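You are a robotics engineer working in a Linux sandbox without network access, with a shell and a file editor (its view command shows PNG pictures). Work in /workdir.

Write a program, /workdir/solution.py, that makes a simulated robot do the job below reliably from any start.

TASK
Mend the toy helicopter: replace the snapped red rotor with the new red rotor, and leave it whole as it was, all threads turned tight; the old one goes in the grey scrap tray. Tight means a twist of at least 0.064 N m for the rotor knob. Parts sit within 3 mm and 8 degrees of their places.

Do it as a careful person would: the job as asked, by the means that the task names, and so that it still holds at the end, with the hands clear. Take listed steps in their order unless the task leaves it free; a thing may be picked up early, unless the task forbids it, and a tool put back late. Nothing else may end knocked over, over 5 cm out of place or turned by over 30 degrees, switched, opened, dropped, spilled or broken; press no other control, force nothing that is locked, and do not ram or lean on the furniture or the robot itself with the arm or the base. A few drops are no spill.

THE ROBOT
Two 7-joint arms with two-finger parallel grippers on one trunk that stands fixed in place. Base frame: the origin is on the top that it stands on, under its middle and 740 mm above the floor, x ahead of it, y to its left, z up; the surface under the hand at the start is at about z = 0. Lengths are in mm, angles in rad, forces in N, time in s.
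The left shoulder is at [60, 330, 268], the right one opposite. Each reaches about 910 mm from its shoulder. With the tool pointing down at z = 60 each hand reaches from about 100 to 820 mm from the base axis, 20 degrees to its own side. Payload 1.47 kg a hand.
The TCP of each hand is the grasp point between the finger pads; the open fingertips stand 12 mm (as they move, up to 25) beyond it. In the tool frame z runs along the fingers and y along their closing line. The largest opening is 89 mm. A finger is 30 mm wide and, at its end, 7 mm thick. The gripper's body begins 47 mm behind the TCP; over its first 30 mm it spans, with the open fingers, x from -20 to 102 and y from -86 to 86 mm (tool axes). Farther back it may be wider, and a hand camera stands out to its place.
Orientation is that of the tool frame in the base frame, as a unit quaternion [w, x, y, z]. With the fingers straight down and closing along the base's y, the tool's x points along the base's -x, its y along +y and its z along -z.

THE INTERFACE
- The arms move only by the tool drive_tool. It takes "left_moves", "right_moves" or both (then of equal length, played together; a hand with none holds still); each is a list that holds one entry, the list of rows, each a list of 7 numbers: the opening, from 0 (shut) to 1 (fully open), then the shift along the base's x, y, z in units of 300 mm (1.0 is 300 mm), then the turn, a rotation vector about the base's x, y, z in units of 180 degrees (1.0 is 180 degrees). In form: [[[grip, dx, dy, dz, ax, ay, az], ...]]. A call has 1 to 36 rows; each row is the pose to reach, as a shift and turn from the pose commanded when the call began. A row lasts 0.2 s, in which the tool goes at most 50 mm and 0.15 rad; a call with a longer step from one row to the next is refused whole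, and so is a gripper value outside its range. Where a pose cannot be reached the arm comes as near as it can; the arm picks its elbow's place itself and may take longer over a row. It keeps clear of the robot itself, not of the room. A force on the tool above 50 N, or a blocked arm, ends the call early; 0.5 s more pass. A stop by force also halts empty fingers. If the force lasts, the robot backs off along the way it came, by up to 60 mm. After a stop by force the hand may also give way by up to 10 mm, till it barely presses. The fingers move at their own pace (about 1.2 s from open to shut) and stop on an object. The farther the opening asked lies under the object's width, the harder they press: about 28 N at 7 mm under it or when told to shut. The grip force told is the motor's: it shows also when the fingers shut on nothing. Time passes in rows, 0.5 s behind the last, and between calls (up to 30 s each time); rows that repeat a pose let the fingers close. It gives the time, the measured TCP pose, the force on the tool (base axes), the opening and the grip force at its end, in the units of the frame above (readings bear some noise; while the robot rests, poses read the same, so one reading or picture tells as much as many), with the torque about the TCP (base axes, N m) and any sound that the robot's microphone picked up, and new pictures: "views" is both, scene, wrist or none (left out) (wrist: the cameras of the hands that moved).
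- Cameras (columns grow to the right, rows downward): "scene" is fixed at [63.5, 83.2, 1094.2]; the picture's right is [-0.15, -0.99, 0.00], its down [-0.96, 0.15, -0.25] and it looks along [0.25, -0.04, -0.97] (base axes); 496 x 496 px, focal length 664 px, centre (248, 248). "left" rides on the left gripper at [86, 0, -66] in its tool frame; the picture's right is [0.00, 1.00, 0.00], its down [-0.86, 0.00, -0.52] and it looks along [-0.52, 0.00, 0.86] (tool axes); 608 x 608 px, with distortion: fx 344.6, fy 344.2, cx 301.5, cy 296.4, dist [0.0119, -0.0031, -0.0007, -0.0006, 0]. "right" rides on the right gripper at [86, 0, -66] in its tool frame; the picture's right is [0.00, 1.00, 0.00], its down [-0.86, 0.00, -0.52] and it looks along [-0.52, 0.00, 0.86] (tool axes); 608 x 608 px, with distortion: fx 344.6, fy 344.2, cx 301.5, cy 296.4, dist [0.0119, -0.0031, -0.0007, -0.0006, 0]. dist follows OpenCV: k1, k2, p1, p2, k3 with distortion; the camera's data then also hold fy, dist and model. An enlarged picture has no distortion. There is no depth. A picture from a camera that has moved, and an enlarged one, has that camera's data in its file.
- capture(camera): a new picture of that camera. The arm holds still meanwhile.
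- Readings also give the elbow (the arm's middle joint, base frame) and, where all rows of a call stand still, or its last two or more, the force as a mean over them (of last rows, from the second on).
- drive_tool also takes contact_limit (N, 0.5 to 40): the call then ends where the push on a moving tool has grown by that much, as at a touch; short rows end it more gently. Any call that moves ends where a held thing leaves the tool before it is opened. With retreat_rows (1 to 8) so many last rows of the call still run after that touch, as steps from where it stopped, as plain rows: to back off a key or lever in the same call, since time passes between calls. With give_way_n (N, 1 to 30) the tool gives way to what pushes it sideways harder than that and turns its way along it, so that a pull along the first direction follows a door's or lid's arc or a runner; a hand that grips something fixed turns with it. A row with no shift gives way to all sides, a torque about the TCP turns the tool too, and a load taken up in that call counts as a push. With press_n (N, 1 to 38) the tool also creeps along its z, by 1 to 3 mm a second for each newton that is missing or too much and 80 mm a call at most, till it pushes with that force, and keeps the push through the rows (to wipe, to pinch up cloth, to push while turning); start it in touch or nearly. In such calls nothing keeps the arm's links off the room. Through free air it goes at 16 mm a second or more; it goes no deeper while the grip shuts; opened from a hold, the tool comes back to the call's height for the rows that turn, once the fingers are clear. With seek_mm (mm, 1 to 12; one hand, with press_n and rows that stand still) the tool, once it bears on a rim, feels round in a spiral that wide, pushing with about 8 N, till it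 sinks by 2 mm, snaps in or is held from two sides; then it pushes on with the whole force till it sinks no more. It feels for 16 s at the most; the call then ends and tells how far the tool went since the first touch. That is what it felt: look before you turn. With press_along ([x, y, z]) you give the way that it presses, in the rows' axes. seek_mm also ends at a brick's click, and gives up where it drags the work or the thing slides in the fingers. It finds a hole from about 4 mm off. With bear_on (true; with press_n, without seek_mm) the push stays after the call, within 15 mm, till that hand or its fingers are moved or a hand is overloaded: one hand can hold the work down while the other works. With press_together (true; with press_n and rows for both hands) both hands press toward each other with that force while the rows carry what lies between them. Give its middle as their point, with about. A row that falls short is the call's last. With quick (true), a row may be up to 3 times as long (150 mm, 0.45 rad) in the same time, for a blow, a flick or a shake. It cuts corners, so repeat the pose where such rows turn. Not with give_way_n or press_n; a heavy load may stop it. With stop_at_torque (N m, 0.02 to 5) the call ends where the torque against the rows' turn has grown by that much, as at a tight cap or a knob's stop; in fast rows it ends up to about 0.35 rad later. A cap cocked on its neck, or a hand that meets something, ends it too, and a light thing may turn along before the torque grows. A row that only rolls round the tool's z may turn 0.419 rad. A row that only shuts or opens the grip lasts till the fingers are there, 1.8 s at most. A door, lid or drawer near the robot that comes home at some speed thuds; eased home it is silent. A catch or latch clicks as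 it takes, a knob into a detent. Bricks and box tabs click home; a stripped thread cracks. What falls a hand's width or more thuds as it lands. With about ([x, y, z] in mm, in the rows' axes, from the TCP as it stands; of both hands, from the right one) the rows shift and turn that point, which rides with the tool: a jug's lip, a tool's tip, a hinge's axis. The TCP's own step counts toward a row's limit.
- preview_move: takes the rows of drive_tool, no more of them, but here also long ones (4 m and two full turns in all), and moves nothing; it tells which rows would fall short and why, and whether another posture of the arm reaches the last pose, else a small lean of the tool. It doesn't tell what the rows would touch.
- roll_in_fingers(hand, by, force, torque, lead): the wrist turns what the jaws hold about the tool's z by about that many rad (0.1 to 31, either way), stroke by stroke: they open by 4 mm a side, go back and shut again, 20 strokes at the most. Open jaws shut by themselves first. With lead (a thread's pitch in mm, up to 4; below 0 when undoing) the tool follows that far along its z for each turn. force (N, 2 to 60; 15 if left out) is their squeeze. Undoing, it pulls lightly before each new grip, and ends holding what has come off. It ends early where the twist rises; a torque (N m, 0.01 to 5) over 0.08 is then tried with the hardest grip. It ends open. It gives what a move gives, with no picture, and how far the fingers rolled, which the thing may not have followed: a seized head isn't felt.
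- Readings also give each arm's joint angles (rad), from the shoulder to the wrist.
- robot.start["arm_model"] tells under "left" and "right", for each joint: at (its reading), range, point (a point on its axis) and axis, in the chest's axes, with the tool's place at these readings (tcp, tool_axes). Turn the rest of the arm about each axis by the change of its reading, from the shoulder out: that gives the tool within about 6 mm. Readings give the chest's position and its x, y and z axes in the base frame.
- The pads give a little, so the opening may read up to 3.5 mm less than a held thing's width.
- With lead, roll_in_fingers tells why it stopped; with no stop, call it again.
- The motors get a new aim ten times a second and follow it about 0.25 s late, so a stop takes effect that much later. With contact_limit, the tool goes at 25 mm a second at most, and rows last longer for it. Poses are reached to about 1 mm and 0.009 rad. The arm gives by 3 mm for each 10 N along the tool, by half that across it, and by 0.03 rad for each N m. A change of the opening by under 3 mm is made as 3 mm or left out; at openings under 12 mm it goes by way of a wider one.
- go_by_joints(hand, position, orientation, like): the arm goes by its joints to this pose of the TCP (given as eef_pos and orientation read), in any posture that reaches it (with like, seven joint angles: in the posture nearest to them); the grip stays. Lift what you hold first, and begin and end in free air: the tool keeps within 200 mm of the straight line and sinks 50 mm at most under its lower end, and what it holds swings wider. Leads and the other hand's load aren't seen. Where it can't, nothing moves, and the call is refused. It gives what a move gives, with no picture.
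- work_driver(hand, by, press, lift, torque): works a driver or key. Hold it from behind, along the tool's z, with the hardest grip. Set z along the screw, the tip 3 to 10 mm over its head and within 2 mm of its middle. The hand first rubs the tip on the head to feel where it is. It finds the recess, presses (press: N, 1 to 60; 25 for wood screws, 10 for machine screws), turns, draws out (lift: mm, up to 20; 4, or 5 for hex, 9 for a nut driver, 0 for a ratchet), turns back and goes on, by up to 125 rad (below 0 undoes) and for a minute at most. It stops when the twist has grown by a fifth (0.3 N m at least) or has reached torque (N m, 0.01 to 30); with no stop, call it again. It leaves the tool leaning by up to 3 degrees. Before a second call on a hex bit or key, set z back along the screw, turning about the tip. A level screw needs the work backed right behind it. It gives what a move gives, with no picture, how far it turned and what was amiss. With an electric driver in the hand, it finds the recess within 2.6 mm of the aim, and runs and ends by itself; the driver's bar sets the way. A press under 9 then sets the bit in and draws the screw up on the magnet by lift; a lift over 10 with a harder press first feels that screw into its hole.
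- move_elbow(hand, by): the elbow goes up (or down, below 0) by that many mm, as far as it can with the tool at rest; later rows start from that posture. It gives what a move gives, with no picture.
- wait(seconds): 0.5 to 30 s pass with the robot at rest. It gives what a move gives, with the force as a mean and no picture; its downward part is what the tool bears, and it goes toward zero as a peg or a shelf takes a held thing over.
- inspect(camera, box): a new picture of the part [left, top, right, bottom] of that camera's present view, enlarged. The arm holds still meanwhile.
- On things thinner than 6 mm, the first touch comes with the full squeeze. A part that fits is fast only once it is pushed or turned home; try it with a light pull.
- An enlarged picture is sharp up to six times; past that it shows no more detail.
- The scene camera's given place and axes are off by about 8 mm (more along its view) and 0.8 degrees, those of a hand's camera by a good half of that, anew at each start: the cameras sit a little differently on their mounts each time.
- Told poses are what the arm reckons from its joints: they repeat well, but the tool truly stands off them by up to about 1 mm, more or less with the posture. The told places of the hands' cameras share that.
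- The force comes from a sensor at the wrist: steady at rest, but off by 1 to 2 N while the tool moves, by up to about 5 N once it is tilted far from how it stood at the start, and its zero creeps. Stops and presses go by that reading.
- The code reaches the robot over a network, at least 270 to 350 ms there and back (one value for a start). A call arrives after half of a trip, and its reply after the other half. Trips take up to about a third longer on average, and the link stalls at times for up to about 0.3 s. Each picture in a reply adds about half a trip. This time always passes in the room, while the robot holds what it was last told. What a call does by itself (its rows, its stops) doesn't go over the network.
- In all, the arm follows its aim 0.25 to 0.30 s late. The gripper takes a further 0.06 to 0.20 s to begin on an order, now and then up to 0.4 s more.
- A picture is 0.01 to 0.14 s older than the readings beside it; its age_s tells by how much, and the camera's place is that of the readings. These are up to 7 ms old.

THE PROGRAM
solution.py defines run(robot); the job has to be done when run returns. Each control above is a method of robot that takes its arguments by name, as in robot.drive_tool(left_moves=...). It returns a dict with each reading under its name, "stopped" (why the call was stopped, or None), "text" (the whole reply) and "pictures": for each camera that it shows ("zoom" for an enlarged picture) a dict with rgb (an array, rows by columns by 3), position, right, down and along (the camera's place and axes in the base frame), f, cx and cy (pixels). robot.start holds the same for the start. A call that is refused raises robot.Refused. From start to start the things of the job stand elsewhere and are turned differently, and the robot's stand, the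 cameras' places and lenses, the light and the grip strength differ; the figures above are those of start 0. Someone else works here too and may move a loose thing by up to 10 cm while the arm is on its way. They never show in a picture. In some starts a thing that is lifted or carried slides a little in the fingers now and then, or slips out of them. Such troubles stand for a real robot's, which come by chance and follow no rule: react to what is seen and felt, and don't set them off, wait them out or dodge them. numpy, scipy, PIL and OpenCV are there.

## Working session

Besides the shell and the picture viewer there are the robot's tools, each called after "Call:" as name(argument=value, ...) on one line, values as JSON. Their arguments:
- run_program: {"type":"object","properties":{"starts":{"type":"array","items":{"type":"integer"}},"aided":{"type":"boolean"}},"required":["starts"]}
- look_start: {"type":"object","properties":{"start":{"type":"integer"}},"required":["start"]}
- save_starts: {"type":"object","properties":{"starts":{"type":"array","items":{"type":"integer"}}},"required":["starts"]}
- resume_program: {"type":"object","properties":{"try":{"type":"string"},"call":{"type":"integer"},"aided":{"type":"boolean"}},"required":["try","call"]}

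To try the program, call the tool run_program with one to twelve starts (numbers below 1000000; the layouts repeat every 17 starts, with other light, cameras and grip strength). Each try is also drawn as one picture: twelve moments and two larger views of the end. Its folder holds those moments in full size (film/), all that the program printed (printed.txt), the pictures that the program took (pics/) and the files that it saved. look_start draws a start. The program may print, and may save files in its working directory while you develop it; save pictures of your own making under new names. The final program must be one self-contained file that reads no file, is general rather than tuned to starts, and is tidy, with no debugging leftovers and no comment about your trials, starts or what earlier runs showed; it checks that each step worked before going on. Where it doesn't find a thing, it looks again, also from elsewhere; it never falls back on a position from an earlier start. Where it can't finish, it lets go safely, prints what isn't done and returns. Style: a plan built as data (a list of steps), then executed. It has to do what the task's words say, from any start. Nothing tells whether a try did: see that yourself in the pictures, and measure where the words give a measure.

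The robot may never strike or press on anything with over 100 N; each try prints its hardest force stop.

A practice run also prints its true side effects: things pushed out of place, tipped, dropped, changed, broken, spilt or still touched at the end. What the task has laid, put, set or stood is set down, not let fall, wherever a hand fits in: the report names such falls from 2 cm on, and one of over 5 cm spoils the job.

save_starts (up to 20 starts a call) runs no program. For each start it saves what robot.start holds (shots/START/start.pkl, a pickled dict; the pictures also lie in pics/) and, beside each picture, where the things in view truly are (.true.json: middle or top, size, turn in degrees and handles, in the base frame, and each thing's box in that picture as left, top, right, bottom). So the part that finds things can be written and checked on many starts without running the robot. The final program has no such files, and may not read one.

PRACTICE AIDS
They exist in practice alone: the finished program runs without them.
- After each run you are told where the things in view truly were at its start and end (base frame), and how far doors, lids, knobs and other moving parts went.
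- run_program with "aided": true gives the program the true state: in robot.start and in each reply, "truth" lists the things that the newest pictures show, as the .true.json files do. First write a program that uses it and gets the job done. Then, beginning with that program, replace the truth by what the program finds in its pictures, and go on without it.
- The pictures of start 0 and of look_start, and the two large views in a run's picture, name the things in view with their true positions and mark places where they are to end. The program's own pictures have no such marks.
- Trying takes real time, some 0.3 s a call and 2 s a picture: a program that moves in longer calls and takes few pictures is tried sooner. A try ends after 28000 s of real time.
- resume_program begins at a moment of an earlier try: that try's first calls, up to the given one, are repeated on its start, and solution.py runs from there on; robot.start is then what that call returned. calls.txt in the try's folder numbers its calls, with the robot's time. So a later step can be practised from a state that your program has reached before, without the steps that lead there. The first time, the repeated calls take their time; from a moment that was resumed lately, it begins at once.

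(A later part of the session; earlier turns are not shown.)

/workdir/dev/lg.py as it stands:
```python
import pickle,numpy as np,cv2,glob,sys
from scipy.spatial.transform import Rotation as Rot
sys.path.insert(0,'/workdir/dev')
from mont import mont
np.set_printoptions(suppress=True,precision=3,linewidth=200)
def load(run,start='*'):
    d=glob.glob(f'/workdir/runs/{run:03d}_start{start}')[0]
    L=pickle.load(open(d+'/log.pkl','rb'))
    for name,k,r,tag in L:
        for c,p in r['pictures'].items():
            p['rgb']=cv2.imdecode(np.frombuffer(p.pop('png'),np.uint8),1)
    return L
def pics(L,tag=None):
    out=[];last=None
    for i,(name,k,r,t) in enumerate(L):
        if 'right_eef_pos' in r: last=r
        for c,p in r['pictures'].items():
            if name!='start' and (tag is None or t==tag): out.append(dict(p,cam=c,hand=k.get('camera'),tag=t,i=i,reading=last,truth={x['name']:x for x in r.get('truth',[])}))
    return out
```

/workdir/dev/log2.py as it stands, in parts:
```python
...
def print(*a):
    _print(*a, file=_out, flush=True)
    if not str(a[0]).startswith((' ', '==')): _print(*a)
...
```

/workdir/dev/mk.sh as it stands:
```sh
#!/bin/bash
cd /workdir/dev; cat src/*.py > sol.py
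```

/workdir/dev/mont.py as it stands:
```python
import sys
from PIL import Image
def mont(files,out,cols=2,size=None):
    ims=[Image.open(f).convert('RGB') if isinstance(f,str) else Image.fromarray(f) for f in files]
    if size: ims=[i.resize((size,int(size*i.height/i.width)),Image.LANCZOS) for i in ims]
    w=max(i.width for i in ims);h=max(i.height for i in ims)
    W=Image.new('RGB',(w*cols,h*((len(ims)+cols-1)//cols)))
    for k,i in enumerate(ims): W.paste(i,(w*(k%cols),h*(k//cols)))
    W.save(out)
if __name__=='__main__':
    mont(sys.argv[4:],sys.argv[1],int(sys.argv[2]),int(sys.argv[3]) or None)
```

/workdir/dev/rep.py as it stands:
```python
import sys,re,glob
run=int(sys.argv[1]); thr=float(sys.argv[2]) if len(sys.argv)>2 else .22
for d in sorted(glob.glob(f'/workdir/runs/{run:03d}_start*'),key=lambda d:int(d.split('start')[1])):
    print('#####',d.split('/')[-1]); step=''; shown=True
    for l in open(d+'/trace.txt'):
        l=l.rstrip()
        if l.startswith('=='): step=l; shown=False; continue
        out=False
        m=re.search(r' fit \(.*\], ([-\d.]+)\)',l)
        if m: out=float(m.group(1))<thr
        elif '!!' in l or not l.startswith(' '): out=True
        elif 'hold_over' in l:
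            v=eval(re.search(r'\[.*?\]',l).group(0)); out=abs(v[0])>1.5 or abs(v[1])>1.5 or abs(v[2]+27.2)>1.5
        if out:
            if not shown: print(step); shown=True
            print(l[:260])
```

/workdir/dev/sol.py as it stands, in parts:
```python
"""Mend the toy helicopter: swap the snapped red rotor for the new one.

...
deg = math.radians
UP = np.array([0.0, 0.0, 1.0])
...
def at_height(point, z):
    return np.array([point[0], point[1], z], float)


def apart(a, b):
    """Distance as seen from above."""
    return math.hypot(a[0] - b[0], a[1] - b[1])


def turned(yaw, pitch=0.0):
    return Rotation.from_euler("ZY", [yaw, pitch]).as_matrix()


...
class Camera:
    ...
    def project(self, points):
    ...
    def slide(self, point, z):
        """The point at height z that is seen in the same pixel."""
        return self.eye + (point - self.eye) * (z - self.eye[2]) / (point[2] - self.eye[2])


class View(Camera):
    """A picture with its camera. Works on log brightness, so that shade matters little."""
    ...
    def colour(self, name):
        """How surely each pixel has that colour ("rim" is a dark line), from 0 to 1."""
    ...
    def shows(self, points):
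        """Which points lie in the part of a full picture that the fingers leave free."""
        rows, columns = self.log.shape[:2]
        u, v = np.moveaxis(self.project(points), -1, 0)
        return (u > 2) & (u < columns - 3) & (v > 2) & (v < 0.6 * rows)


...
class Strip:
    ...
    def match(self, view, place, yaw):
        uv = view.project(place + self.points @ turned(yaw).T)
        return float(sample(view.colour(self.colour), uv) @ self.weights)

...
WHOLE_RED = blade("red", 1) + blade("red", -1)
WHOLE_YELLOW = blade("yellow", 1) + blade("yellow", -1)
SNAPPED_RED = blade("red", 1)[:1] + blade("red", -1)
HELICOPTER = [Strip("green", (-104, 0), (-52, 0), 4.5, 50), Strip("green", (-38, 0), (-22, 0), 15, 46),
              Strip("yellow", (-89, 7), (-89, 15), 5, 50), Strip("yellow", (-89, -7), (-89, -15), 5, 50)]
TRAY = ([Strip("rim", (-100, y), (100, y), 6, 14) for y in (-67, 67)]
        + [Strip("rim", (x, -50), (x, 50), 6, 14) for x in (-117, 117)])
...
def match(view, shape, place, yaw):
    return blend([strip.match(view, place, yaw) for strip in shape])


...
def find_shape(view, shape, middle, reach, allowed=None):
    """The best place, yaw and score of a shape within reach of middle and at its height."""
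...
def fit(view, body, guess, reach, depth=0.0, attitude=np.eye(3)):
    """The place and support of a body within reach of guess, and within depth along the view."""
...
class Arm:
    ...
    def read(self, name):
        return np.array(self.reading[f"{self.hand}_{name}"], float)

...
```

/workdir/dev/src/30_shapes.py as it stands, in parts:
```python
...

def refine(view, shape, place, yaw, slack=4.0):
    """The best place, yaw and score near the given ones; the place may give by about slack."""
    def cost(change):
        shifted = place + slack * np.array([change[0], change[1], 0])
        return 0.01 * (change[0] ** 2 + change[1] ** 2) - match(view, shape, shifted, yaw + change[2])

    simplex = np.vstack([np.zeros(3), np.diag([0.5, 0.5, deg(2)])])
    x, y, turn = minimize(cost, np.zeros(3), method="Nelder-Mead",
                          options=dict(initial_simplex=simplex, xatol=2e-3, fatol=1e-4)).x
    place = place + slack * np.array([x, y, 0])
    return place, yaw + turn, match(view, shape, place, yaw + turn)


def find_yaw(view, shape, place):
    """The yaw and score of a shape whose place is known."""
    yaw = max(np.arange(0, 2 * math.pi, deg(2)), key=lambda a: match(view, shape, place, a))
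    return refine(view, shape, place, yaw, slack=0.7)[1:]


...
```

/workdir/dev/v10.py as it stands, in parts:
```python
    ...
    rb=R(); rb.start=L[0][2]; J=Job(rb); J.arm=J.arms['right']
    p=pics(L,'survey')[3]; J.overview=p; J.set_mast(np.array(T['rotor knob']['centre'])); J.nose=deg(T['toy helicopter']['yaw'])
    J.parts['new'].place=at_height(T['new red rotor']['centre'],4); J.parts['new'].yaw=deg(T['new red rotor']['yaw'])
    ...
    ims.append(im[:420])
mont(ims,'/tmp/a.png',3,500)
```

```bash
cd /workdir/dev; cat > e8.py <<'E'
from lg import *
L=load(17,6)
for i,(n,k,r,t) in enumerate(L[:200]):
    if i>122 and n!='inspect':
        tr={x['name']:x for x in r.get('truth',[])}
        h=tr.get('toy helicopter'); kn=tr.get('rotor knob')
        print(i,n[:5],t.split(':')[1].replace('play<move<','')[:22],r['right_eef_pos'][2],r['right_ft_force'],r['right_ft_torque'][2],r['right_grip_width'],h and (h['centre'][2],h['yaw']),kn and (kn['centre'][2],kn['yaw']))
ims=[]
for s,ii in ((10,(7,9)),(15,(9,13))):
    ims+=[p['rgb'] for p in pics(load(17,s)) if p['i'] in ii]
mont(ims,'/tmp/a.png',2,608)
E
python3 e8.py | head -52 | cut -c1-130
```

```text
123 drive let_go<release_knob<un 144.2 [0.2, -0.5, 1.1] -0.01 43.6 (61.0, -88.0) (124.0, -27.0)
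124 wait steady_push<g<unscrew_ 144.2 [0.1, -0.4, 1.0] 0.0 43.6 (61.0, -88.0) (124.0, -27.0)
125 drive grip_knob<unscrew_knob 144.2 [0.4, -0.3, 0.6] -0.01 43.6 (61.0, -88.0) (124.0, -27.0)
127 drive grip_knob<unscrew_knob 144.2 [0.4, -0.2, 0.5] 0.0 43.6 (61.0, -88.0) (124.0, -27.0)
128 drive shift<grip_knob<unscre 144.3 [0.4, -0.2, 0.5] 0.0 43.6 (61.0, -88.0) (124.0, -27.0)
129 drive grip_knob<unscrew_knob 144.2 [0.2, -0.2, 0.6] -0.01 27.6 (61.0, -88.0) (124.0, -27.0)
130 drive shift<press_knob<unscr 144.1 [-0.7, -2.9, 11.5] -0.01 27.6 (61.0, -88.0) (124.0, -27.0)
131 drive turn_knob<g<unscrew_kn 144.5 [0.7, -1.5, 14.2] 0.0 27.6 (61.0, -87.0) (124.0, -128.0)
132 drive shift<ease<knob_holds< 144.7 [1.5, 0.6, 3.7] -0.03 27.6 (61.0, -87.0) (124.0, -128.0)
133 drive shift<knob_holds<g<uns 148.4 [0.3, -0.5, -0.6] -0.02 27.6 (64.0, -87.0) (128.0, -128.0)
134 wait steady_push<g<knob_hol 148.8 [0.1, -0.6, -0.6] -0.01 27.6 (64.0, -87.0) (129.0, -128.0)
135 drive shift<knob_holds<g<uns 144.9 [0.3, -0.5, 1.1] 0.0 27.6 (61.0, -87.0) (125.0, -128.0)
136 drive shift<ease<release_kno 145.3 [0.4, -0.3, 0.3] -0.01 27.6 (61.0, -87.0) (125.0, -128.0)
137 drive let_go<release_knob<un 145.4 [0.3, -0.3, 1.7] -0.01 44.5 (61.0, -87.0) (124.0, -128.0)
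138 wait steady_push<g<unscrew_ 145.3 [0.4, -0.3, 1.7] -0.01 44.5 (61.0, -87.0) (124.0, -128.0)
139 drive grip_knob<unscrew_knob 144.8 [0.3, -0.5, 1.0] -0.01 44.5 (61.0, -87.0) (124.0, -128.0)
141 drive grip_knob<unscrew_knob 144.9 [0.4, -0.6, 1.1] -0.01 44.5 (61.0, -87.0) (124.0, -128.0)
142 drive shift<grip_knob<unscre 144.9 [0.3, -0.5, 1.0] -0.01 44.5 (61.0, -87.0) (124.0, -128.0)
143 drive grip_knob<unscrew_knob 144.9 [0.1, -0.8, 1.0] -0.01 27.6 (61.0, -87.0) (124.0, -128.0)
144 drive shift<press_knob<unscr 144.8 [-1.0, -3.7, 10.6] -0.02 27.6 (61.0, -87.0) (124.0, -128.0)
145 drive turn_knob<g<unscrew_kn 144.9 [0.4, -3.1, 12.8] -0.01 27.6 (61.0, -87.0) (125.0, 132.0)
146 drive shift<ease<knob_holds< 144.8 [0.7, -0.4, 1.5] -0.01 27.6 (61.0, -87.0) (125.0, 132.0)
147 drive shift<knob_holds<g<uns 149.0 [0.1, -0.7, 1.1] -0.02 27.6 (61.0, -87.0) (129.0, 132.0)
148 wait steady_push<g<knob_hol 149.0 [0.0, -0.8, 1.1] -0.03 27.6 (61.0, -87.0) (129.0, 132.0)
149 drive shift<knob_holds<g<uns 156.8 [0.2, -0.7, 0.7] -0.01 27.6 (61.0, -87.0) (136.0, 132.0)
150 wait steady_push<g<knob_hol 156.5 [0.3, -0.6, 0.6] -0.02 27.6 (61.0, -87.0) (136.0, 132.0)
151 drive shift<knob_holds<g<uns 144.9 [0.0, -1.0, 1.3] -0.01 27.6 (61.0, -88.0) (125.0, 132.0)
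152 drive shift<ease<release_kno 144.9 [0.0, -0.5, 1.2] -0.01 27.6 (61.0, -87.0) (125.0, 132.0)
153 drive let_go<release_knob<un 144.8 [0.3, -0.6, 0.9] -0.01 43.6 (61.0, -87.0) (125.0, 132.0)
154 wait steady_push<g<unscrew_ 144.8 [0.3, -0.7, 0.9] -0.01 43.6 (61.0, -87.0) (125.0, 132.0)
155 drive grip_knob<unscrew_knob 144.5 [0.3, -0.5, 0.9] -0.01 43.6 (61.0, -87.0) (125.0, 132.0)
157 drive grip_knob<unscrew_knob 144.4 [0.3, -0.5, 0.8] -0.01 43.6 (61.0, -87.0) (125.0, 132.0)
158 drive shift<grip_knob<unscre 144.3 [0.3, -0.6, 0.9] -0.02 43.6 (61.0, -87.0) (125.0, 132.0)
159 drive grip_knob<unscrew_knob 144.4 [0.4, -0.4, 0.8] -0.02 27.9 (61.0, -88.0) (125.0, 132.0)
160 drive shift<press_knob<unscr 144.4 [-0.9, -3.4, 10.7] -0.01 27.9 (61.0, -88.0) (125.0, 132.0)
161 drive turn_knob<g<unscrew_kn 144.2 [-0.2, -2.0, 10.4] -0.1 27.9 (61.0, 170.0) (125.0, 31.0)
162 drive shift<ease<knob_holds< 144.3 [0.2, -0.8, 1.2] -0.01 27.9 (61.0, 171.0) (125.0, 31.0)
163 drive shift<knob_holds<g<uns 147.6 [0.4, -0.5, -0.5] -0.02 27.9 (64.0, 171.0) (128.0, 31.0)
164 wait steady_push<g<knob_hol 147.7 [0.4, -0.5, -0.5] -0.02 27.9 (64.0, 171.0) (128.0, 31.0)
165 drive shift<knob_holds<g<uns 144.5 [0.3, -0.8, 0.6] -0.01 27.9 (61.0, 171.0) (125.0, 31.0)
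166 drive shift<ease<release_kno 144.5 [0.3, -0.8, 1.0] -0.01 27.9 (61.0, 171.0) (125.0, 31.0)
167 drive let_go<release_knob<un 144.4 [0.2, -0.7, 0.8] -0.01 43.9 (61.0, 171.0) (125.0, 31.0)
168 wait steady_push<g<unscrew_ 144.4 [0.2, -0.7, 0.8] -0.01 43.9 (61.0, 171.0) (125.0, 31.0)
169 drive grip_knob<unscrew_knob 144.4 [0.4, -0.8, 0.7] -0.01 43.9 (61.0, 171.0) (125.0, 31.0)
171 drive grip_knob<unscrew_knob 144.5 [0.2, -0.8, 0.7] -0.01 43.9 (61.0, 171.0) (125.0, 31.0)
172 drive shift<grip_knob<unscre 144.5 [0.2, -0.7, 0.7] -0.01 43.9 (61.0, 171.0) (125.0, 31.0)
173 drive grip_knob<unscrew_knob 144.5 [0.2, -0.7, 0.8] -0.01 27.6 (61.0, 171.0) (125.0, 31.0)
174 drive shift<press_knob<unscr 144.4 [-0.8, -3.5, 10.4] 0.0 27.6 (61.0, 171.0) (125.0, 31.0)
175 drive turn_knob<g<unscrew_kn 144.4 [0.1, -0.4, 9.9] -0.13 27.6 (61.0, 70.0) (125.0, -69.0)
176 drive shift<ease<knob_holds< 144.4 [0.7, -0.1, 1.1] -0.01 27.6 (61.0, 71.0) (125.0, -69.0)
177 drive shift<knob_holds<g<uns 147.8 [0.4, -0.6, -0.7] -0.02 27.6 (64.0, 70.0) (128.0, -69.0)
178 wait steady_push<g<knob_hol 147.9 [0.4, -0.6, -0.7] -0.02 27.6 (64.0, 70.0) (128.0, -69.0)
```

View /tmp/a.png

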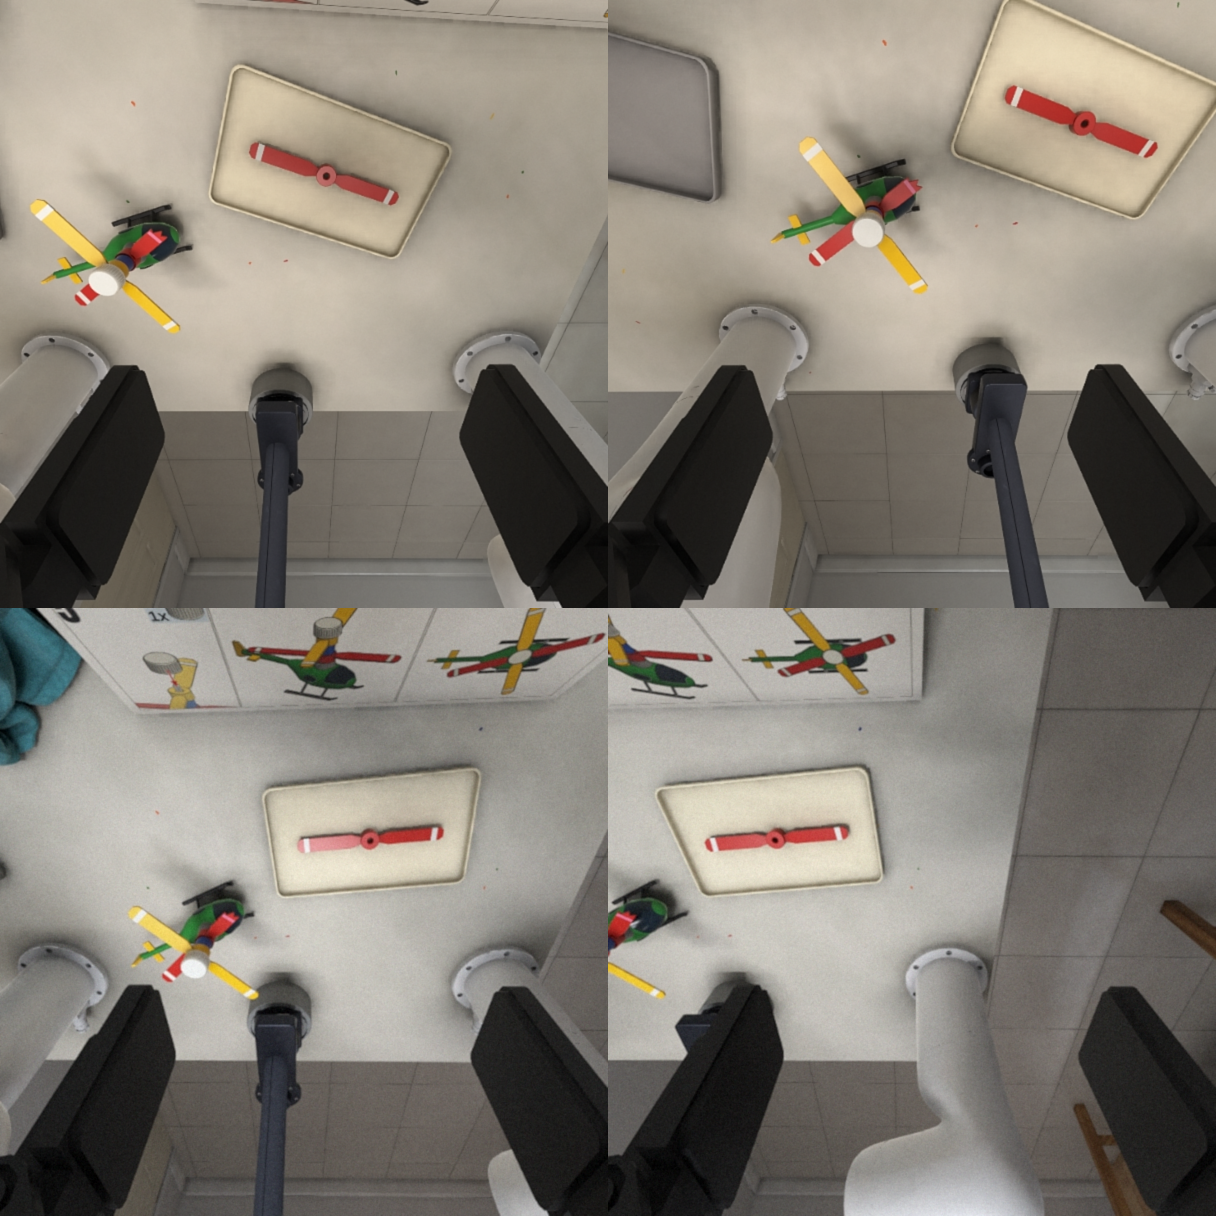

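```bash
cd /workdir/dev; cat > e9.py <<'E'
from lg import *
from sol import *
ims=[]
for s,i,shape,place,yaw,c in ((10,7,WHOLE_YELLOW,[272.6,151.8,96],.63,'yellow'),(15,9,WHOLE_RED,[286.6,-123.7,2],1.68,'red')):
    p=[p for p in pics(load(17,s)) if p['i']==i][0]; v=View(p,np.zeros(6)); place=np.array(place,float)
    print([round(st.match(v,place,yaw),2) for st in shape])
    u,w=v.project(place+7*UP).astype(int); k=4
    im=cv2.resize(p['rgb'][w-90:w+90,u-90:u+90],None,fx=k,fy=k,interpolation=cv2.INTER_CUBIC)
    m=cv2.resize((np.dstack([v.colour(c)]*3)*255).astype(np.uint8)[w-90:w+90,u-90:u+90],None,fx=k,fy=k,interpolation=cv2.INTER_NEAREST)
    for st in shape:
        for q in v.project(place+st.points[st.weights>0.5*st.weights.max()]@turned(yaw).T): cv2.circle(m,(int((q[0]-u+90.5)*k),int((q[1]-w+90.5)*k)),1,(0,0,255),-1)
    ims+=[im,m]
mont(ims,'/tmp/a.png',2,600)
E
python3 e9.py
```

```text
[0.96, 0.94, 0.16, 0.92, 0.92, 0.19]
[0.93, 0.8, 0.04, 0.94, 0.93, -0.01]
```

View /tmp/a.png

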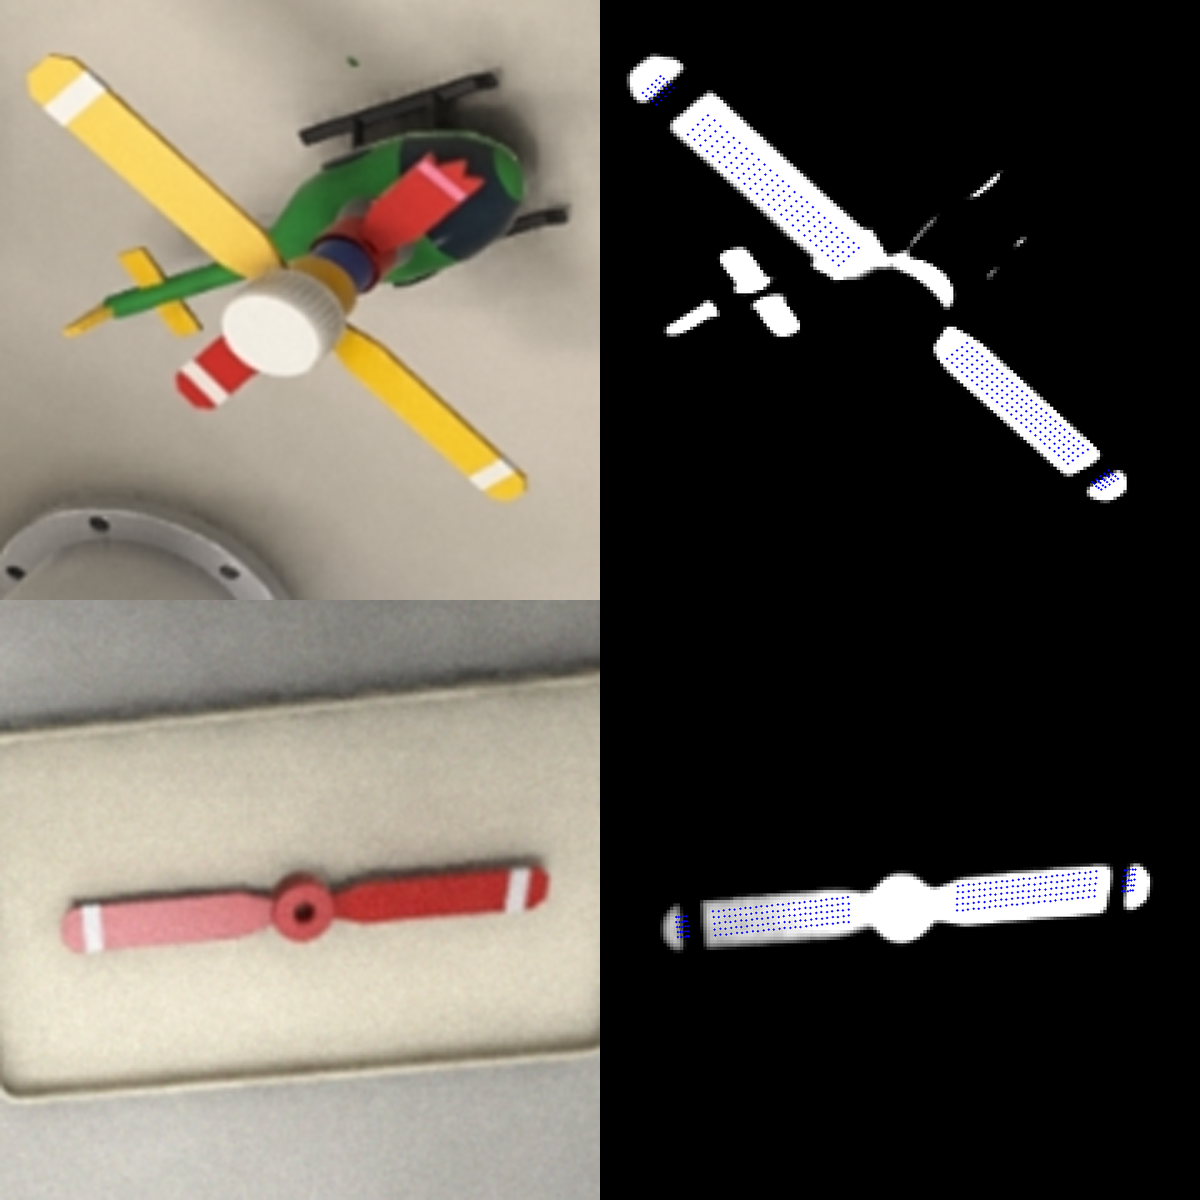

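```bash
cd /workdir/dev; python3 - <<'E'
def sub(f,a,b):
    s=open('src/'+f).read(); assert s.count(a)==1,(f,a,s.count(a)); open('src/'+f,'w').write(s.replace(a,b))
s=open('src/30_shapes.py').read()
a=s.index('def refine('); b=s.index('def find_yaw(')
s=s[:a]+'''def refine(view, shape, place, yaw, slack=4.0):
    """The best place, yaw and score near the given ones; the place may give by about slack."""
    def cost(change):
        shifted = view.slide(place + slack * np.array([change[0], change[1], 0]), place[2] + 2 * slack * change[2])
        return 0.01 * (change[:3] ** 2).sum() - match(view, shape, shifted, yaw + change[3])

    simplex = np.vstack([np.zeros(4), np.diag([0.5, 0.5, 0.7, deg(2)])])
    best = minimize(cost, np.zeros(4), method="Nelder-Mead",
                    options=dict(initial_simplex=simplex, xatol=2e-3, fatol=1e-4))
    return place + slack * at_height(best.x, 0), yaw + best.x[3], -best.fun


'''+s[b:]
open('src/30_shapes.py','w').write(s)
E
./mk.sh; ls /workdir/shots; ls /workdir/shots/0 /workdir/shots/0/pics
```

```text
0
1
10
11
12
13
14
15
16
2
3
4
5
6
7
8
9
/workdir/shots/0:
pics
start.pkl

/workdir/shots/0/pics:
000_left.json
000_left.png
000_left.true.json
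000_right.json
000_right.png
000_right.true.json
000_scene.json
000_scene.png
000_scene.true.json
```

Call:
save_starts(starts=[17,18,19,20,21,22,23,24,25,26,27,28,29,30,31,32,33,34,35,36])

```text
shots/17: start.pkl, pics/000_scene.true.json, pics/000_right.true.json, pics/000_left.true.json
shots/18: start.pkl, pics/000_scene.true.json, pics/000_right.true.json, pics/000_left.true.json
shots/19: start.pkl, pics/000_scene.true.json, pics/000_right.true.json, pics/000_left.true.json
shots/20: start.pkl, pics/000_scene.true.json, pics/000_right.true.json, pics/000_left.true.json
shots/21: start.pkl, pics/000_scene.true.json, pics/000_right.true.json, pics/000_left.true.json
shots/22: start.pkl, pics/000_scene.true.json, pics/000_right.true.json, pics/000_left.true.json
shots/23: start.pkl, pics/000_scene.true.json, pics/000_right.true.json, pics/000_left.true.json
shots/24: start.pkl, pics/000_scene.true.json, pics/000_right.true.json, pics/000_left.true.json
shots/25: start.pkl, pics/000_scene.true.json, pics/000_right.true.json, pics/000_left.true.json
shots/26: start.pkl, pics/000_scene.true.json, pics/000_right.true.json, pics/000_left.true.json
shots/27: start.pkl, pics/000_scene.true.json, pics/000_right.true.json, pics/000_left.true.json
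shots/28: start.pkl, pics/000_scene.true.json, pics/000_right.true.json, pics/000_left.true.json
shots/29: start.pkl, pics/000_scene.true.json, pics/000_right.true.json, pics/000_left.true.json
shots/30: start.pkl, pics/000_scene.true.json, pics/000_right.true.json, pics/000_left.true.json
shots/31: start.pkl, pics/000_scene.true.json, pics/000_right.true.json, pics/000_left.true.json
shots/32: start.pkl, pics/000_scene.true.json, pics/000_right.true.json, pics/000_left.true.json
shots/33: start.pkl, pics/000_scene.true.json, pics/000_right.true.json, pics/000_left.true.json
shots/34: start.pkl, pics/000_scene.true.json, pics/000_right.true.json, pics/000_left.true.json
shots/35: start.pkl, pics/000_scene.true.json, pics/000_right.true.json, pics/000_left.true.json
shots/36: start.pkl, pics/000_scene.true.json, pics/000_right.true.json, pics/000_left.true.json
```

```bash
cd /workdir/dev; cat > v12.py <<'E'
from lg import *
from sol import *
import json,pickle,sys
from multiprocessing import Pool
def work(s):
    st=pickle.load(open(f'/workdir/shots/{s}/start.pkl','rb')); T={}
    for c in ('scene','left','right'):
        J=json.load(open(f'/workdir/shots/{s}/pics/000_{c}.true.json')); J=J if isinstance(J,list) else J.get('things')
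        for t in J: T[t['name']]=t
    out=f'{s:2d}'
    for nm,key,shape,z,thr in (('yel','rotor knob',WHOLE_YELLOW,96,25),('new','new red rotor',WHOLE_RED,2,25),('tray','grey scrap tray',TRAY,0,30),('heli','rotor knob',HELICOPTER,0,25)):
        c=at_height(T[key]['centre'],z); out+=f' | {nm}'
        for cam in ('right','left'):
            v=View(st['pictures'][cam],np.zeros(6)); ext=np.array([[80,0,0],[-80,0,0],[0,100,0],[0,-100,0]])
            if not v.shows(c+ext).all(): continue
            p,y,sc=find_shape(v,shape,c,45)
            out+=f' {cam[0]}{sc:.2f}/{apart(p,c):.0f}'
    return out
if __name__=='__main__':
    with Pool(2) as P: print('\n'.join(P.map(work,range(37))))
E
OMP_NUM_THREADS=1 timeout 560 python3 v12.py
```

```text
 0 | yel | new | tray | heli
 1 | yel | new | tray | heli
 2 | yel | new | tray l0.78/2 | heli
 3 | yel | new | tray l0.72/9 | heli
 4 | yel | new r0.92/4 | tray l0.76/4 | heli
 5 | yel | new | tray | heli
 6 | yel | new | tray | heli
 7 | yel | new | tray | heli
 8 | yel | new | tray l0.49/8 | heli
 9 | yel | new r0.93/3 | tray l0.77/5 | heli
10 | yel r0.91/13 | new r0.91/8 | tray l0.74/5 | heli r0.48/20
11 | yel | new | tray | heli
12 | yel | new | tray | heli
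13 | yel | new | tray l0.71/5 | heli r0.40/12 l0.89/10
14 | yel | new r0.93/4 | tray | heli
15 | yel | new | tray | heli
16 | yel | new | tray l0.75/6 | heli
17 | yel | new | tray l0.77/2 | heli
18 | yel | new | tray l0.72/5 | heli
19 | yel | new r0.93/6 | tray l0.74/8 | heli
20 | yel | new | tray | heli
21 | yel | new | tray l0.72/3 | heli
22 | yel | new r0.90/11 | tray | heli
23 | yel | new | tray | heli
24 | yel | new | tray | heli
25 | yel | new | tray | heli
26 | yel | new r0.94/3 | tray l0.78/12 | heli
27 | yel | new r0.93/7 | tray l0.72/7 | heli
28 | yel | new | tray | heli
29 | yel | new r0.93/9 | tray l0.73/6 | heli
30 | yel | new | tray l0.74/7 | heli l0.88/6
31 | yel | new | tray | heli
32 | yel | new | tray | heli
33 | yel r0.81/2 | new r0.93/3 | tray | heli r0.49/10
34 | yel | new | tray l0.78/2 | heli
35 | yel | new | tray | heli
36 | yel | new | tray l0.73/1 | heli
```

```bash
cd /workdir/dev; cat > v13.py <<'E'
from lg import *
from sol import *
from multiprocessing import Pool
def work(a):
    L=load(*a); T={}
    for n,k,r,t in L:
        for x in r.get('truth',[]): T.setdefault(x['name'],x)
    P=[p for p in pics(L) if p['cam']!='zoom' and 'survey' in p['tag']][:1]
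    out=f'{a[1]:2d}'
    for p in P:
        v=View(p,np.zeros(6)); mid=np.array([300,-40,0.])
        for nm,key,shape,z in (('yel','rotor knob',WHOLE_YELLOW,96),('new','new red rotor',WHOLE_RED,2),('heli','rotor knob',HELICOPTER,0),('old','rotor knob',SNAPPED_RED,66)):
            c=at_height(T[key]['centre'],z); m=v.slide(at_height(T['rotor knob']['centre'],73),z+7)
            q,y,sc=find_shape(v,shape,c,40)
            q2,y2,sc2=find_shape(v,shape,at_height(mid,z),340,lambda P:(np.linalg.norm(P[...,:2]-c[:2],axis=-1)>45)&(np.linalg.norm(P[...,:2]-m[:2],axis=-1)>30))
            out+=f' | {nm} {sc:.2f}/{apart(q,c):2.0f} false {sc2:.2f}/{apart(q2,c):3.0f}'
    return out
if __name__=='__main__':
    with Pool(2) as P: print('\n'.join(P.map(work,[(17,s) for s in (0,1,2,3,4,5,6,8,10,11,12,15)]+[(15,s) for s in (7,9,16)])))
E
OMP_NUM_THREADS=1 timeout 570 python3 v13.py
```

```text
 0 | yel 0.73/ 4 false 0.24/ 93 | new 0.93/ 6 false 0.31/ 42 | heli 0.90/10 false 0.41/175 | old 0.95/ 4 false 0.87/225
 1 | yel 0.84/ 8 false 0.23/ 97 | new 0.94/ 8 false 0.30/ 43 | heli 0.52/11 false 0.45/114 | old 0.94/ 7 false 0.88/245
 2 | yel 0.74/ 4 false 0.24/ 94 | new 0.93/ 4 false 0.30/ 44 | heli 0.92/10 false 0.40/174 | old 0.94/ 3 false 0.87/288
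 3 | yel 0.80/ 5 false 0.23/ 90 | new 0.93/ 4 false 0.35/333 | heli 0.45/ 8 false 0.42/127 | old 0.91/ 7 false 0.88/259
 4 | yel 0.73/ 4 false 0.25/ 92 | new 0.92/ 8 false 0.32/ 42 | heli 0.95/ 5 false 0.41/177 | old 0.95/ 1 false 0.89/289
 5 | yel 0.93/ 4 false 0.23/103 | new 0.94/ 1 false 0.28/ 44 | heli 0.52/20 false 0.40/174 | old 0.52/28 false 0.88/337
 6 | yel 0.69/ 6 false 0.22/ 68 | new 0.72/ 5 false 0.34/288 | heli 0.63/16 false 0.45/124 | old 0.83/ 7 false 0.86/208
 8 | yel 0.69/ 4 false 0.21/ 98 | new 0.93/ 2 false 0.27/ 44 | heli 0.90/12 false 0.38/175 | old 0.93/ 6 false 0.89/245
10 | yel 0.91/ 2 false 0.23/101 | new 0.91/ 8 false 0.29/ 46 | heli 0.74/ 8 false 0.38/ 61 | old 0.49/28 false 0.88/240
11 | yel 0.74/ 1 false 0.24/ 94 | new 0.94/ 3 false 0.30/401 | heli 0.91/ 8 false 0.40/178 | old 0.94/ 2 false 0.88/336
12 | yel 0.74/ 2 false 0.21/104 | new 0.93/ 7 false 0.30/ 45 | heli 0.49/ 9 false 0.43/121 | old 0.87/ 2 false 0.86/227
15 | yel 0.70/15 false 0.24/ 90 | new 0.38/29 false 0.56/288 | heli 0.81/ 3 false 0.41/ 51 | old 0.58/30 false 0.85/223
 7 | yel 0.84/ 6 false 0.25/ 91 | new 0.34/ 5 false 0.28/ 51 | heli 0.90/ 7 false 0.40/176 | old 0.81/ 8 false 0.47/ 46
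 9 | yel 0.50/ 1 false 0.24/ 94 | new 0.91/ 4 false 0.32/342 | heli 0.84/10 false 0.40/ 52 | old 0.76/ 4 false 0.87/260
16 | yel 0.92/ 8 false 0.23/ 96 | new 0.91/ 7 false 0.64/287 | heli 0.43/ 8 false 0.42/184 | old 0.63/14 false 0.87/211
```

```bash
cd /workdir/dev; python3 rep.py 17 0.24 | grep -v -E "^(start the knob|set the part|Not done|find the heli|unscrew the)" | awk '/^== start the knob/{skip=1} /^#####/{skip=0} !skip' | cut -c1-200; sed -n '/== start the knob/,$p' ../runs/017_start11/trace.txt | grep -E "turn_knob|==|fit" | cut -c1-90 | tail -42
```

```text
##### 017_start0
##### 017_start1
##### 017_start2
== note how the rotors stand call 36 t 74.2
      37 fit ([200.2, 61.8, 111.0], 0.23) guess [200.4, 61.5, 111.0]
== mount the new rotor call 268 t 490.1
      270 fit ([341.9, -192.6, -1.6], 0.07) guess [331.4, -199.7, 2.0]
== mount the spacer call 302 t 542.4
      314 hold_over_mast [1.3, -0.4, -22.8] helicopter [243, 84, 61] y-134 t0; new [217, 58, 73] y-112 t0; yellow [170, -121, 7] y105 t0; knob [358, 10, 8] y-125 t0; snapped [378, 344, 11] y94 t0; spa
##### 017_start3
== lay the knob aside call 146 t 257.3
      159 fit ([397.8, 49.7, 4.4], 0.01) guess [380.0, 50.0, 0.0]
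== mount the new rotor call 269 t 476.2
mount the new rotor: the new rotor has missed the mast's tip
##### 017_start4
== lay the knob aside call 153 t 280.4
      166 fit ([141.3, -89.9, 8.3], 0.07) guess [150.0, -100.0, 0.0]
##### 017_start5
== mount the spacer call 300 t 562.4
mount the spacer: the spacer has missed the mast's tip
##### 017_start6
== unscrew the knob call 51 t 98.9
== unscrew the knob call 256 t 459.5
== unscrew the knob call 481 t 847.5
== unscrew the knob call 706 t 1235.9
##### 017_start8
== mount the spacer call 295 t 500.7
      307 hold_over_mast [0.3, -0.6, -25.6] helicopter [185, 11, 61] y-117 t0; new [168, -22, 73] y-95 t0; spacer [168, -22, 133] y-118 t0; yellow [340, 10, 7] y47 t0; knob [300, 90, 8] y-88 t0; snapp
##### 017_start10
== find the helicopter, the new rotor and the scrap tray call 1 t 0
== find the helicopter, the new rotor and the scrap tray call 15 t 28.9
== find the helicopter, the new rotor and the scrap tray call 26 t 51.6
== find the helicopter, the new rotor and the scrap tray call 37 t 72.8
##### 017_start11
== move the hand clear call 500 t 860.9
The helicopter is mended.
##### 017_start12
== lay the knob aside call 152 t 269.0
      165 fit ([146.0, -59.0, 0.5], 0.02) guess [140.0, -70.0, 0.0]
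##### 017_start15
== find the helicopter, the new rotor and the scrap tray call 1 t 0
== find the helicopter, the new rotor and the scrap tray call 17 t 34.4
== find the helicopter, the new rotor and the scrap tray call 32 t 65.3
== find the helicopter, the new rotor and the scrap tray call 47 t 95.0
      390 turn_knob None z 141.8 F [-0.2, -0.3, 5.0] Tz 0.00 w 27.6
      394 fit ([227.6, 141.5, 114.8], 0.45) guess [228.5, 141.1, 115.3]
      399 turn_knob None z 141.5 F [0.5, -0.7, 5.9] Tz 0.00 w 28.0
      403 fit ([227.4, 142.5, 113.9], 0.43) guess [227.6, 141.5, 114.8]
      408 turn_knob None z 140.7 F [0.2, -0.4, 6.0] Tz 0.00 w 28.0
      412 fit ([226.8, 142.8, 113.5], 0.43) guess [227.4, 142.5, 113.9]
      417 turn_knob None z 140.0 F [0.0, -0.6, 6.2] Tz 0.00 w 27.6
      421 fit ([225.5, 143.3, 112.9], 0.44) guess [226.8, 142.8, 113.5]
      426 turn_knob None z 139.7 F [-0.3, -1.8, 8.2] Tz 0.00 w 27.6
      430 fit ([224.8, 144.1, 112.0], 0.43) guess [225.5, 143.3, 112.9]
      435 turn_knob None z 139.6 F [-1.2, -3.2, 11.4] Tz 0.00 w 27.6
      436 turn_knob None z 139.5 F [-1.0, -3.2, 11.4] Tz 0.00 w 27.6
      437 turn_knob None z 139.4 F [-0.5, -1.2, 10.2] Tz 0.01 w 27.6
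      438 turn_knob None z 139.4 F [-0.1, -1.5, 10.1] Tz 0.01 w 27.6
      439 turn_knob None z 139.3 F [0.2, -1.6, 10.4] Tz 0.01 w 27.6
      440 turn_knob None z 139.3 F [0.2, -1.5, 10.2] Tz 0.01 w 27.6
      441 turn_knob None z 139.2 F [0.8, -0.3, 8.6] Tz 0.01 w 27.6
      442 turn_knob None z 139.0 F [1.3, -1.3, 8.8] Tz 0.01 w 27.6
      443 turn_knob None z 139.0 F [1.2, -1.4, 8.8] Tz 0.00 w 27.6
      444 turn_knob None z 138.9 F [0.7, -1.1, 8.9] Tz 0.01 w 27.6
      445 turn_knob None z 138.8 F [0.4, -3.3, 9.7] Tz 0.01 w 27.6
      446 turn_knob None z 138.7 F [-0.4, -3.4, 9.9] Tz 0.01 w 27.6
      450 fit ([224.5, 144.8, 111.2], 0.43) guess [224.8, 144.1, 112.0]
      455 turn_knob None z 138.5 F [-0.8, -3.8, 11.4] Tz 0.00 w 28.0
      456 turn_knob None z 138.4 F [-0.6, -2.7, 9.4] Tz 0.01 w 28.0
      457 turn_knob None z 138.3 F [-0.9, -2.4, 9.5] Tz -0.02 w 28.0
      458 turn_knob None z 138.3 F [-0.9, -2.6, 9.5] Tz 0.00 w 28.0
      459 turn_knob None z 138.2 F [-0.7, -2.1, 9.6] Tz 0.00 w 28.0
      460 turn_knob None z 138.1 F [-0.8, -1.9, 9.6] Tz 0.08 w 28.0
== tighten the knob call 463 t 808.2
      464 fit ([223.5, 145.1, 111.1], 0.43) guess [224.5, 144.8, 111.2]
      469 turn_knob None z 138.0 F [-0.5, -2.9, 14.4] Tz 0.08 w 27.6
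      470 turn_knob None z 137.9 F [0.2, -2.2, 13.6] Tz 0.11 w 27.6
      471 turn_knob None z 137.9 F [-0.3, -3.0, 14.3] Tz 0.11 w 27.6
== stand the helicopter as it stood call 474 t 824.1
      476 fit ([222.5, 145.1, 111.1], 0.29) guess [223.5, 145.1, 111.1]
      479 fit ([222.4, 145.1, 111.1], 0.29) guess [222.5, 145.1, 111.1]
      483 fit ([222.5, 145.2, 111.6], 0.43) guess [222.4, 145.1, 111.1]
      495 fit ([238.5, 138.5, 111.6], 0.27) guess [239.3, 138.1, 111.6]
== turn both rotors true call 497 t 858.4
      498 fit ([238.5, 138.5, 111.6], 0.28) guess [238.5, 138.5, 111.6]
== move the hand clear call 500 t 860.9
```

```bash
cd /workdir/dev; cat > e8.py <<'E'
from lg import *
import re
for s in (0,1,2,3,4,5,8,11,12):
    L=load(17,s); txt=open(f'/workdir/runs/017_start{s}/trace.txt').read()
    out=[]
    for m in re.finditer(r'(\d+) hold_over_mast (\[.*?\])',txt):
        i=int(m[1]); F=[np.array(L[j][2]['right_ft_force']) for j in range(i+1,i+4)]
        if 'knob' in L[i][3].split(':')[0]: continue
        out.append(f"{L[i][3].split(':')[0][10:16]} {m[2]} F {np.round(F[1]-F[0],1).tolist()} {np.round(F[2]-F[0],1).tolist()}")
    print(s,' | '.join(out))
E
python3 e8.py; for s in 3 5; do grep -B8 -A12 "missed the mast" ../runs/017_start$s/trace.txt | grep -E "fit|hold_over|missed|close_on" | cut -c1-170; done
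```

```text
0 new ro [0.4, -0.2, -27.9] F [-0.1, 0.0, 0.1] [-0.3, 0.2, 0.1] | spacer [-1.0, 0.8, -26.9] F [0.4, -0.1, -0.3] [0.4, 0.0, 0.0] | yellow [-0.6, 0.6, -27.4] F [-0.2, -0.2, 0.3] [-0.4, -0.3, 0.2]
1 new ro [-0.2, -0.9, -27.5] F [0.1, -0.1, 0.0] [-0.1, -1.0, 2.6] | spacer [0.5, -0.2, -26.3] F [0.0, -0.1, 0.0] [0.1, 0.0, 0.0] | yellow [-0.6, -0.6, -27.3] F [0.0, -0.2, -0.1] [0.0, -0.2, -0.1]
2 new ro [1.0, 0.2, -27.2] F [0.0, 0.0, 0.2] [0.0, 0.1, 0.2] | spacer [1.3, -0.4, -22.8] F [0.1, 0.2, 0.0] [0.3, 0.2, 0.0] | yellow [1.5, -0.7, -27.4] F [-0.1, 0.3, 0.1] [0.0, 0.1, 0.0]
3 new ro [1.0, -0.7, -27.9] F [0.1, -0.2, -0.1] [-0.9, -1.5, 5.3] | new ro [1.1, -0.3, -27.7] F [0.2, 0.2, -0.1] [0.0, 0.0, 0.0] | spacer [-0.6, -0.1, -28.1] F [0.0, 0.1, -0.1] [0.1, 0.1, -0.2] | yellow [0.1, 0.2, -28.3] F [0.0, -0.2, -0.1] [0.2, 0.0, 0.0]
4 new ro [0.0, 0.2, -27.1] F [0.0, -0.1, -0.2] [0.1, -0.1, -0.2] | spacer [-1.0, -0.5, -26.9] F [0.0, 0.3, 0.3] [0.0, 0.3, 0.2] | yellow [-0.1, -0.6, -26.9] F [0.1, 0.1, 0.4] [-0.1, 0.0, 0.1]
5 new ro [-1.5, 0.9, -27.2] F [-0.1, 0.2, 0.2] [0.1, -0.1, 0.3] | spacer [-0.2, 0.1, -27.5] F [-0.5, -0.1, 0.2] [-0.9, -1.5, 5.2] | spacer [0.2, 0.6, -26.8] F [0.7, 0.0, -0.3] [0.8, -0.4, -0.4] | yellow [-0.3, -0.1, -27.4] F [-0.2, 0.1, -0.2] [-0.1, 0.4, -0.1]
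8 new ro [-0.4, -0.8, -27.9] F [0.2, 0.2, 0.0] [0.1, -0.1, 0.0] | spacer [0.3, -0.6, -25.6] F [-0.1, -0.4, -0.3] [-0.2, 0.1, -0.2] | yellow [-1.0, -0.5, -26.3] F [0.0, 0.0, -0.1] [0.0, 0.1, 0.1]
11 new ro [-1.2, -0.6, -27.9] F [0.1, -0.1, 0.2] [0.0, 0.1, 0.2] | spacer [-1.0, 0.3, -27.0] F [0.0, -0.3, 0.0] [0.1, 0.1, 0.3] | yellow [1.1, -0.4, -28.4] F [0.2, 0.1, 0.6] [0.2, -0.2, 0.5]
12 new ro [1.3, -0.8, -27.2] F [-0.1, -0.3, 0.2] [0.1, 0.1, 0.0] | spacer [-1.2, 0.3, -28.3] F [-0.2, 0.0, 0.2] [-0.1, -0.2, 0.3] | yellow [0.5, 0.1, -27.7] F [-0.4, 0.1, 0.4] [0.0, 0.0, 0.4]
      271 fit ([309.7, -196.8, 2.9], 0.44) guess [305.4, -193.5, 2.0]
      275 close_on None z 31.5 F [0.7, -0.2, -0.3] Tz 0.00 w 21.1
      279 fit ([239.3, 62.1, 58.0], 0.30) guess [238.1, 63.1, 58.0]
      280 fit ([215.0, 54.9, 142.3], 0.36) guess [214.0, 55.6, 143.0]
      281 hold_over_mast [1.0, -0.7, -27.9] helicopter [240, 99, 61] y-92 t0; new [239, 62, 133] y-68 t0; spacer [380, 50, 8] y-122 t0; yellow [150, -109, 7] y-58 t0; kno
mount the new rotor: the new rotor has missed the mast's tip
      289 fit ([239.3, 62.9, 58.0], 0.32) guess [239.3, 62.1, 58.0]
      290 fit ([217.1, 53.8, 141.8], 0.36) guess [216.0, 54.1, 142.3]
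      291 hold_over_mast [1.1, -0.3, -27.7] helicopter [240, 99, 61] y-92 t0; new [239, 63, 132] y-68 t0; spacer [380, 50, 8] y-122 t0; yellow [150, -109, 7] y-58 t0; kno
      304 fit ([239.1, 63.0, 66.0], 0.46) guess [239.3, 62.9, 66.0]
      307 fit ([239.6, 62.8, 66.0], 0.44) guess [239.1, 63.0, 66.0]
      302 fit ([370.2, -10.2, 0.5], 0.49) guess [370.2, -9.8, 0.0]
      306 close_on None z 26.9 F [-0.3, 0.4, 0.2] Tz 0.01 w 17.2
      310 fit ([221.4, 95.2, 66.0], 0.35) guess [221.3, 95.1, 66.0]
      311 fit ([197.0, 101.8, 143.0], 0.41) guess [197.2, 101.7, 143.3]
      312 hold_over_mast [-0.2, 0.1, -27.5] helicopter [189, 114, 61] y-32 t0; new [221, 95, 73] y172 t0; yellow [180, -99, 7] y-74 t0; knob [291, -40, 8] y-70 t0; snappe
mount the spacer: the spacer has missed the mast's tip
      320 fit ([221.5, 95.4, 66.0], 0.36) guess [221.4, 95.2, 66.0]
      321 fit ([197.0, 102.2, 143.1], 0.40) guess [196.8, 101.6, 142.7]
      322 hold_over_mast [0.2, 0.6, -26.8] helicopter [189, 114, 61] y-32 t0; new [222, 95, 73] y172 t0; yellow [180, -99, 7] y-74 t0; knob [291, -40, 8] y-70 t0; snapped
      335 fit ([221.5, 95.8, 80.0], 0.47) guess [221.5, 95.4, 80.0]
      339 fit ([180.3, -98.8, -0.5], 0.44) guess [180.4, -98.7, 0.0]
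      343 close_on None z 27.2 F [-0.4, 0.5, 0.6] Tz 0.01 w 21.3
```

```bash
cd /workdir/dev; cat > e8.py <<'E'
from lg import *
import re
for s in (0,1,2,3,4,5,8,11,12):
    L=load(17,s); txt=open(f'/workdir/runs/017_start{s}/trace.txt').read()
    out=[]
    for m in re.finditer(r'fit \((\[.*?\]).*\n.*fit.*\n +(\d+) hold_over_mast (\[.*?\])',txt):
        i=int(m[2]); 
        if 'knob' in L[i][3].split(':')[0]: continue
        tgt=np.array(eval(m[1]))-np.array(eval(m[3]))
        E=[np.round(np.array(L[j][2]['right_eef_pos'])-tgt,1)[:2].tolist() for j in (i,i+2,i+3)]
        out.append(f"{E} Fz {L[i+3][2]['right_ft_force'][2]}")
    print(s,' | '.join(out))
E
python3 e8.py
```

```text
0 [[-0.1, -0.1], [-0.1, -0.2], [-0.1, 0.2]] Fz -0.4 | [[0.1, 0.1], [0.0, 0.1], [0.1, 0.1]] Fz -0.3 | [[0.1, 0.4], [0.3, 0.3], [0.3, 0.2]] Fz -0.6
1 [[0.2, 0.4], [0.0, 0.4], [0.1, 0.5]] Fz 2.8 | [[0.5, -0.2], [0.3, 0.4], [0.6, 0.3]] Fz 0.3 | [[0.5, -0.3], [0.2, 0.2], [0.2, 0.3]] Fz 0.3
2 [[0.5, -0.1], [0.2, 0.1], [0.2, 0.4]] Fz 0.1 | [[0.2, -0.1], [0.5, -0.4], [0.4, -0.3]] Fz 0.0 | [[0.1, -0.2], [0.5, -0.5], [0.4, -0.2]] Fz -0.2
3 [[0.8, -0.3], [0.4, -0.1], [0.6, 0.7]] Fz 5.0 | [[0.3, -0.2], [0.2, 0.2], [-0.0, 0.1]] Fz -0.3 | [[-0.5, 0.6], [-0.3, 0.5], [-0.2, 0.5]] Fz -0.2 | [[-0.3, 0.2], [-0.4, 0.1], [-0.1, 0.2]] Fz -0.4
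4 [[0.2, 0.5], [0.4, 0.4], [0.2, 0.4]] Fz -0.6 | [[-0.6, 0.3], [-0.3, 0.3], [-0.2, 0.4]] Fz -0.6 | [[0.1, 0.7], [0.2, 0.4], [0.4, 0.4]] Fz -0.7
5 [[0.2, 0.2], [-0.2, -0.1], [0.0, 0.2]] Fz 0.5 | [[0.5, -0.7], [-0.1, -0.2], [0.3, 0.5]] Fz 5.4 | [[0.1, -0.3], [0.1, -0.2], [0.1, 0.1]] Fz 0.0 | [[-0.2, 0.0], [0.0, 0.0], [0.1, 0.4]] Fz 0.1
8 [[0.8, 0.0], [0.5, -0.4], [0.3, 0.1]] Fz 0.0 | [[0.1, 0.0], [-0.1, -0.1], [-0.3, 0.3]] Fz -0.1 | [[-0.5, -0.4], [-0.3, -0.2], [-0.4, -0.2]] Fz 0.0
11 [[0.0, 0.0], [-0.5, 0.1], [-0.3, 0.5]] Fz 0.1 | [[-0.3, 0.4], [-0.7, -0.2], [-0.6, 0.0]] Fz 0.2 | [[0.2, 0.5], [0.0, 0.1], [0.0, 0.2]] Fz 0.1
12 [[-0.5, 0.1], [-0.4, 0.1], [-0.5, 0.2]] Fz -0.4 | [[-0.2, -0.4], [-0.5, 0.3], [-0.4, 0.3]] Fz 0.1 | [[0.0, 0.2], [-0.1, -0.1], [0.0, -0.2]] Fz 0.1
```

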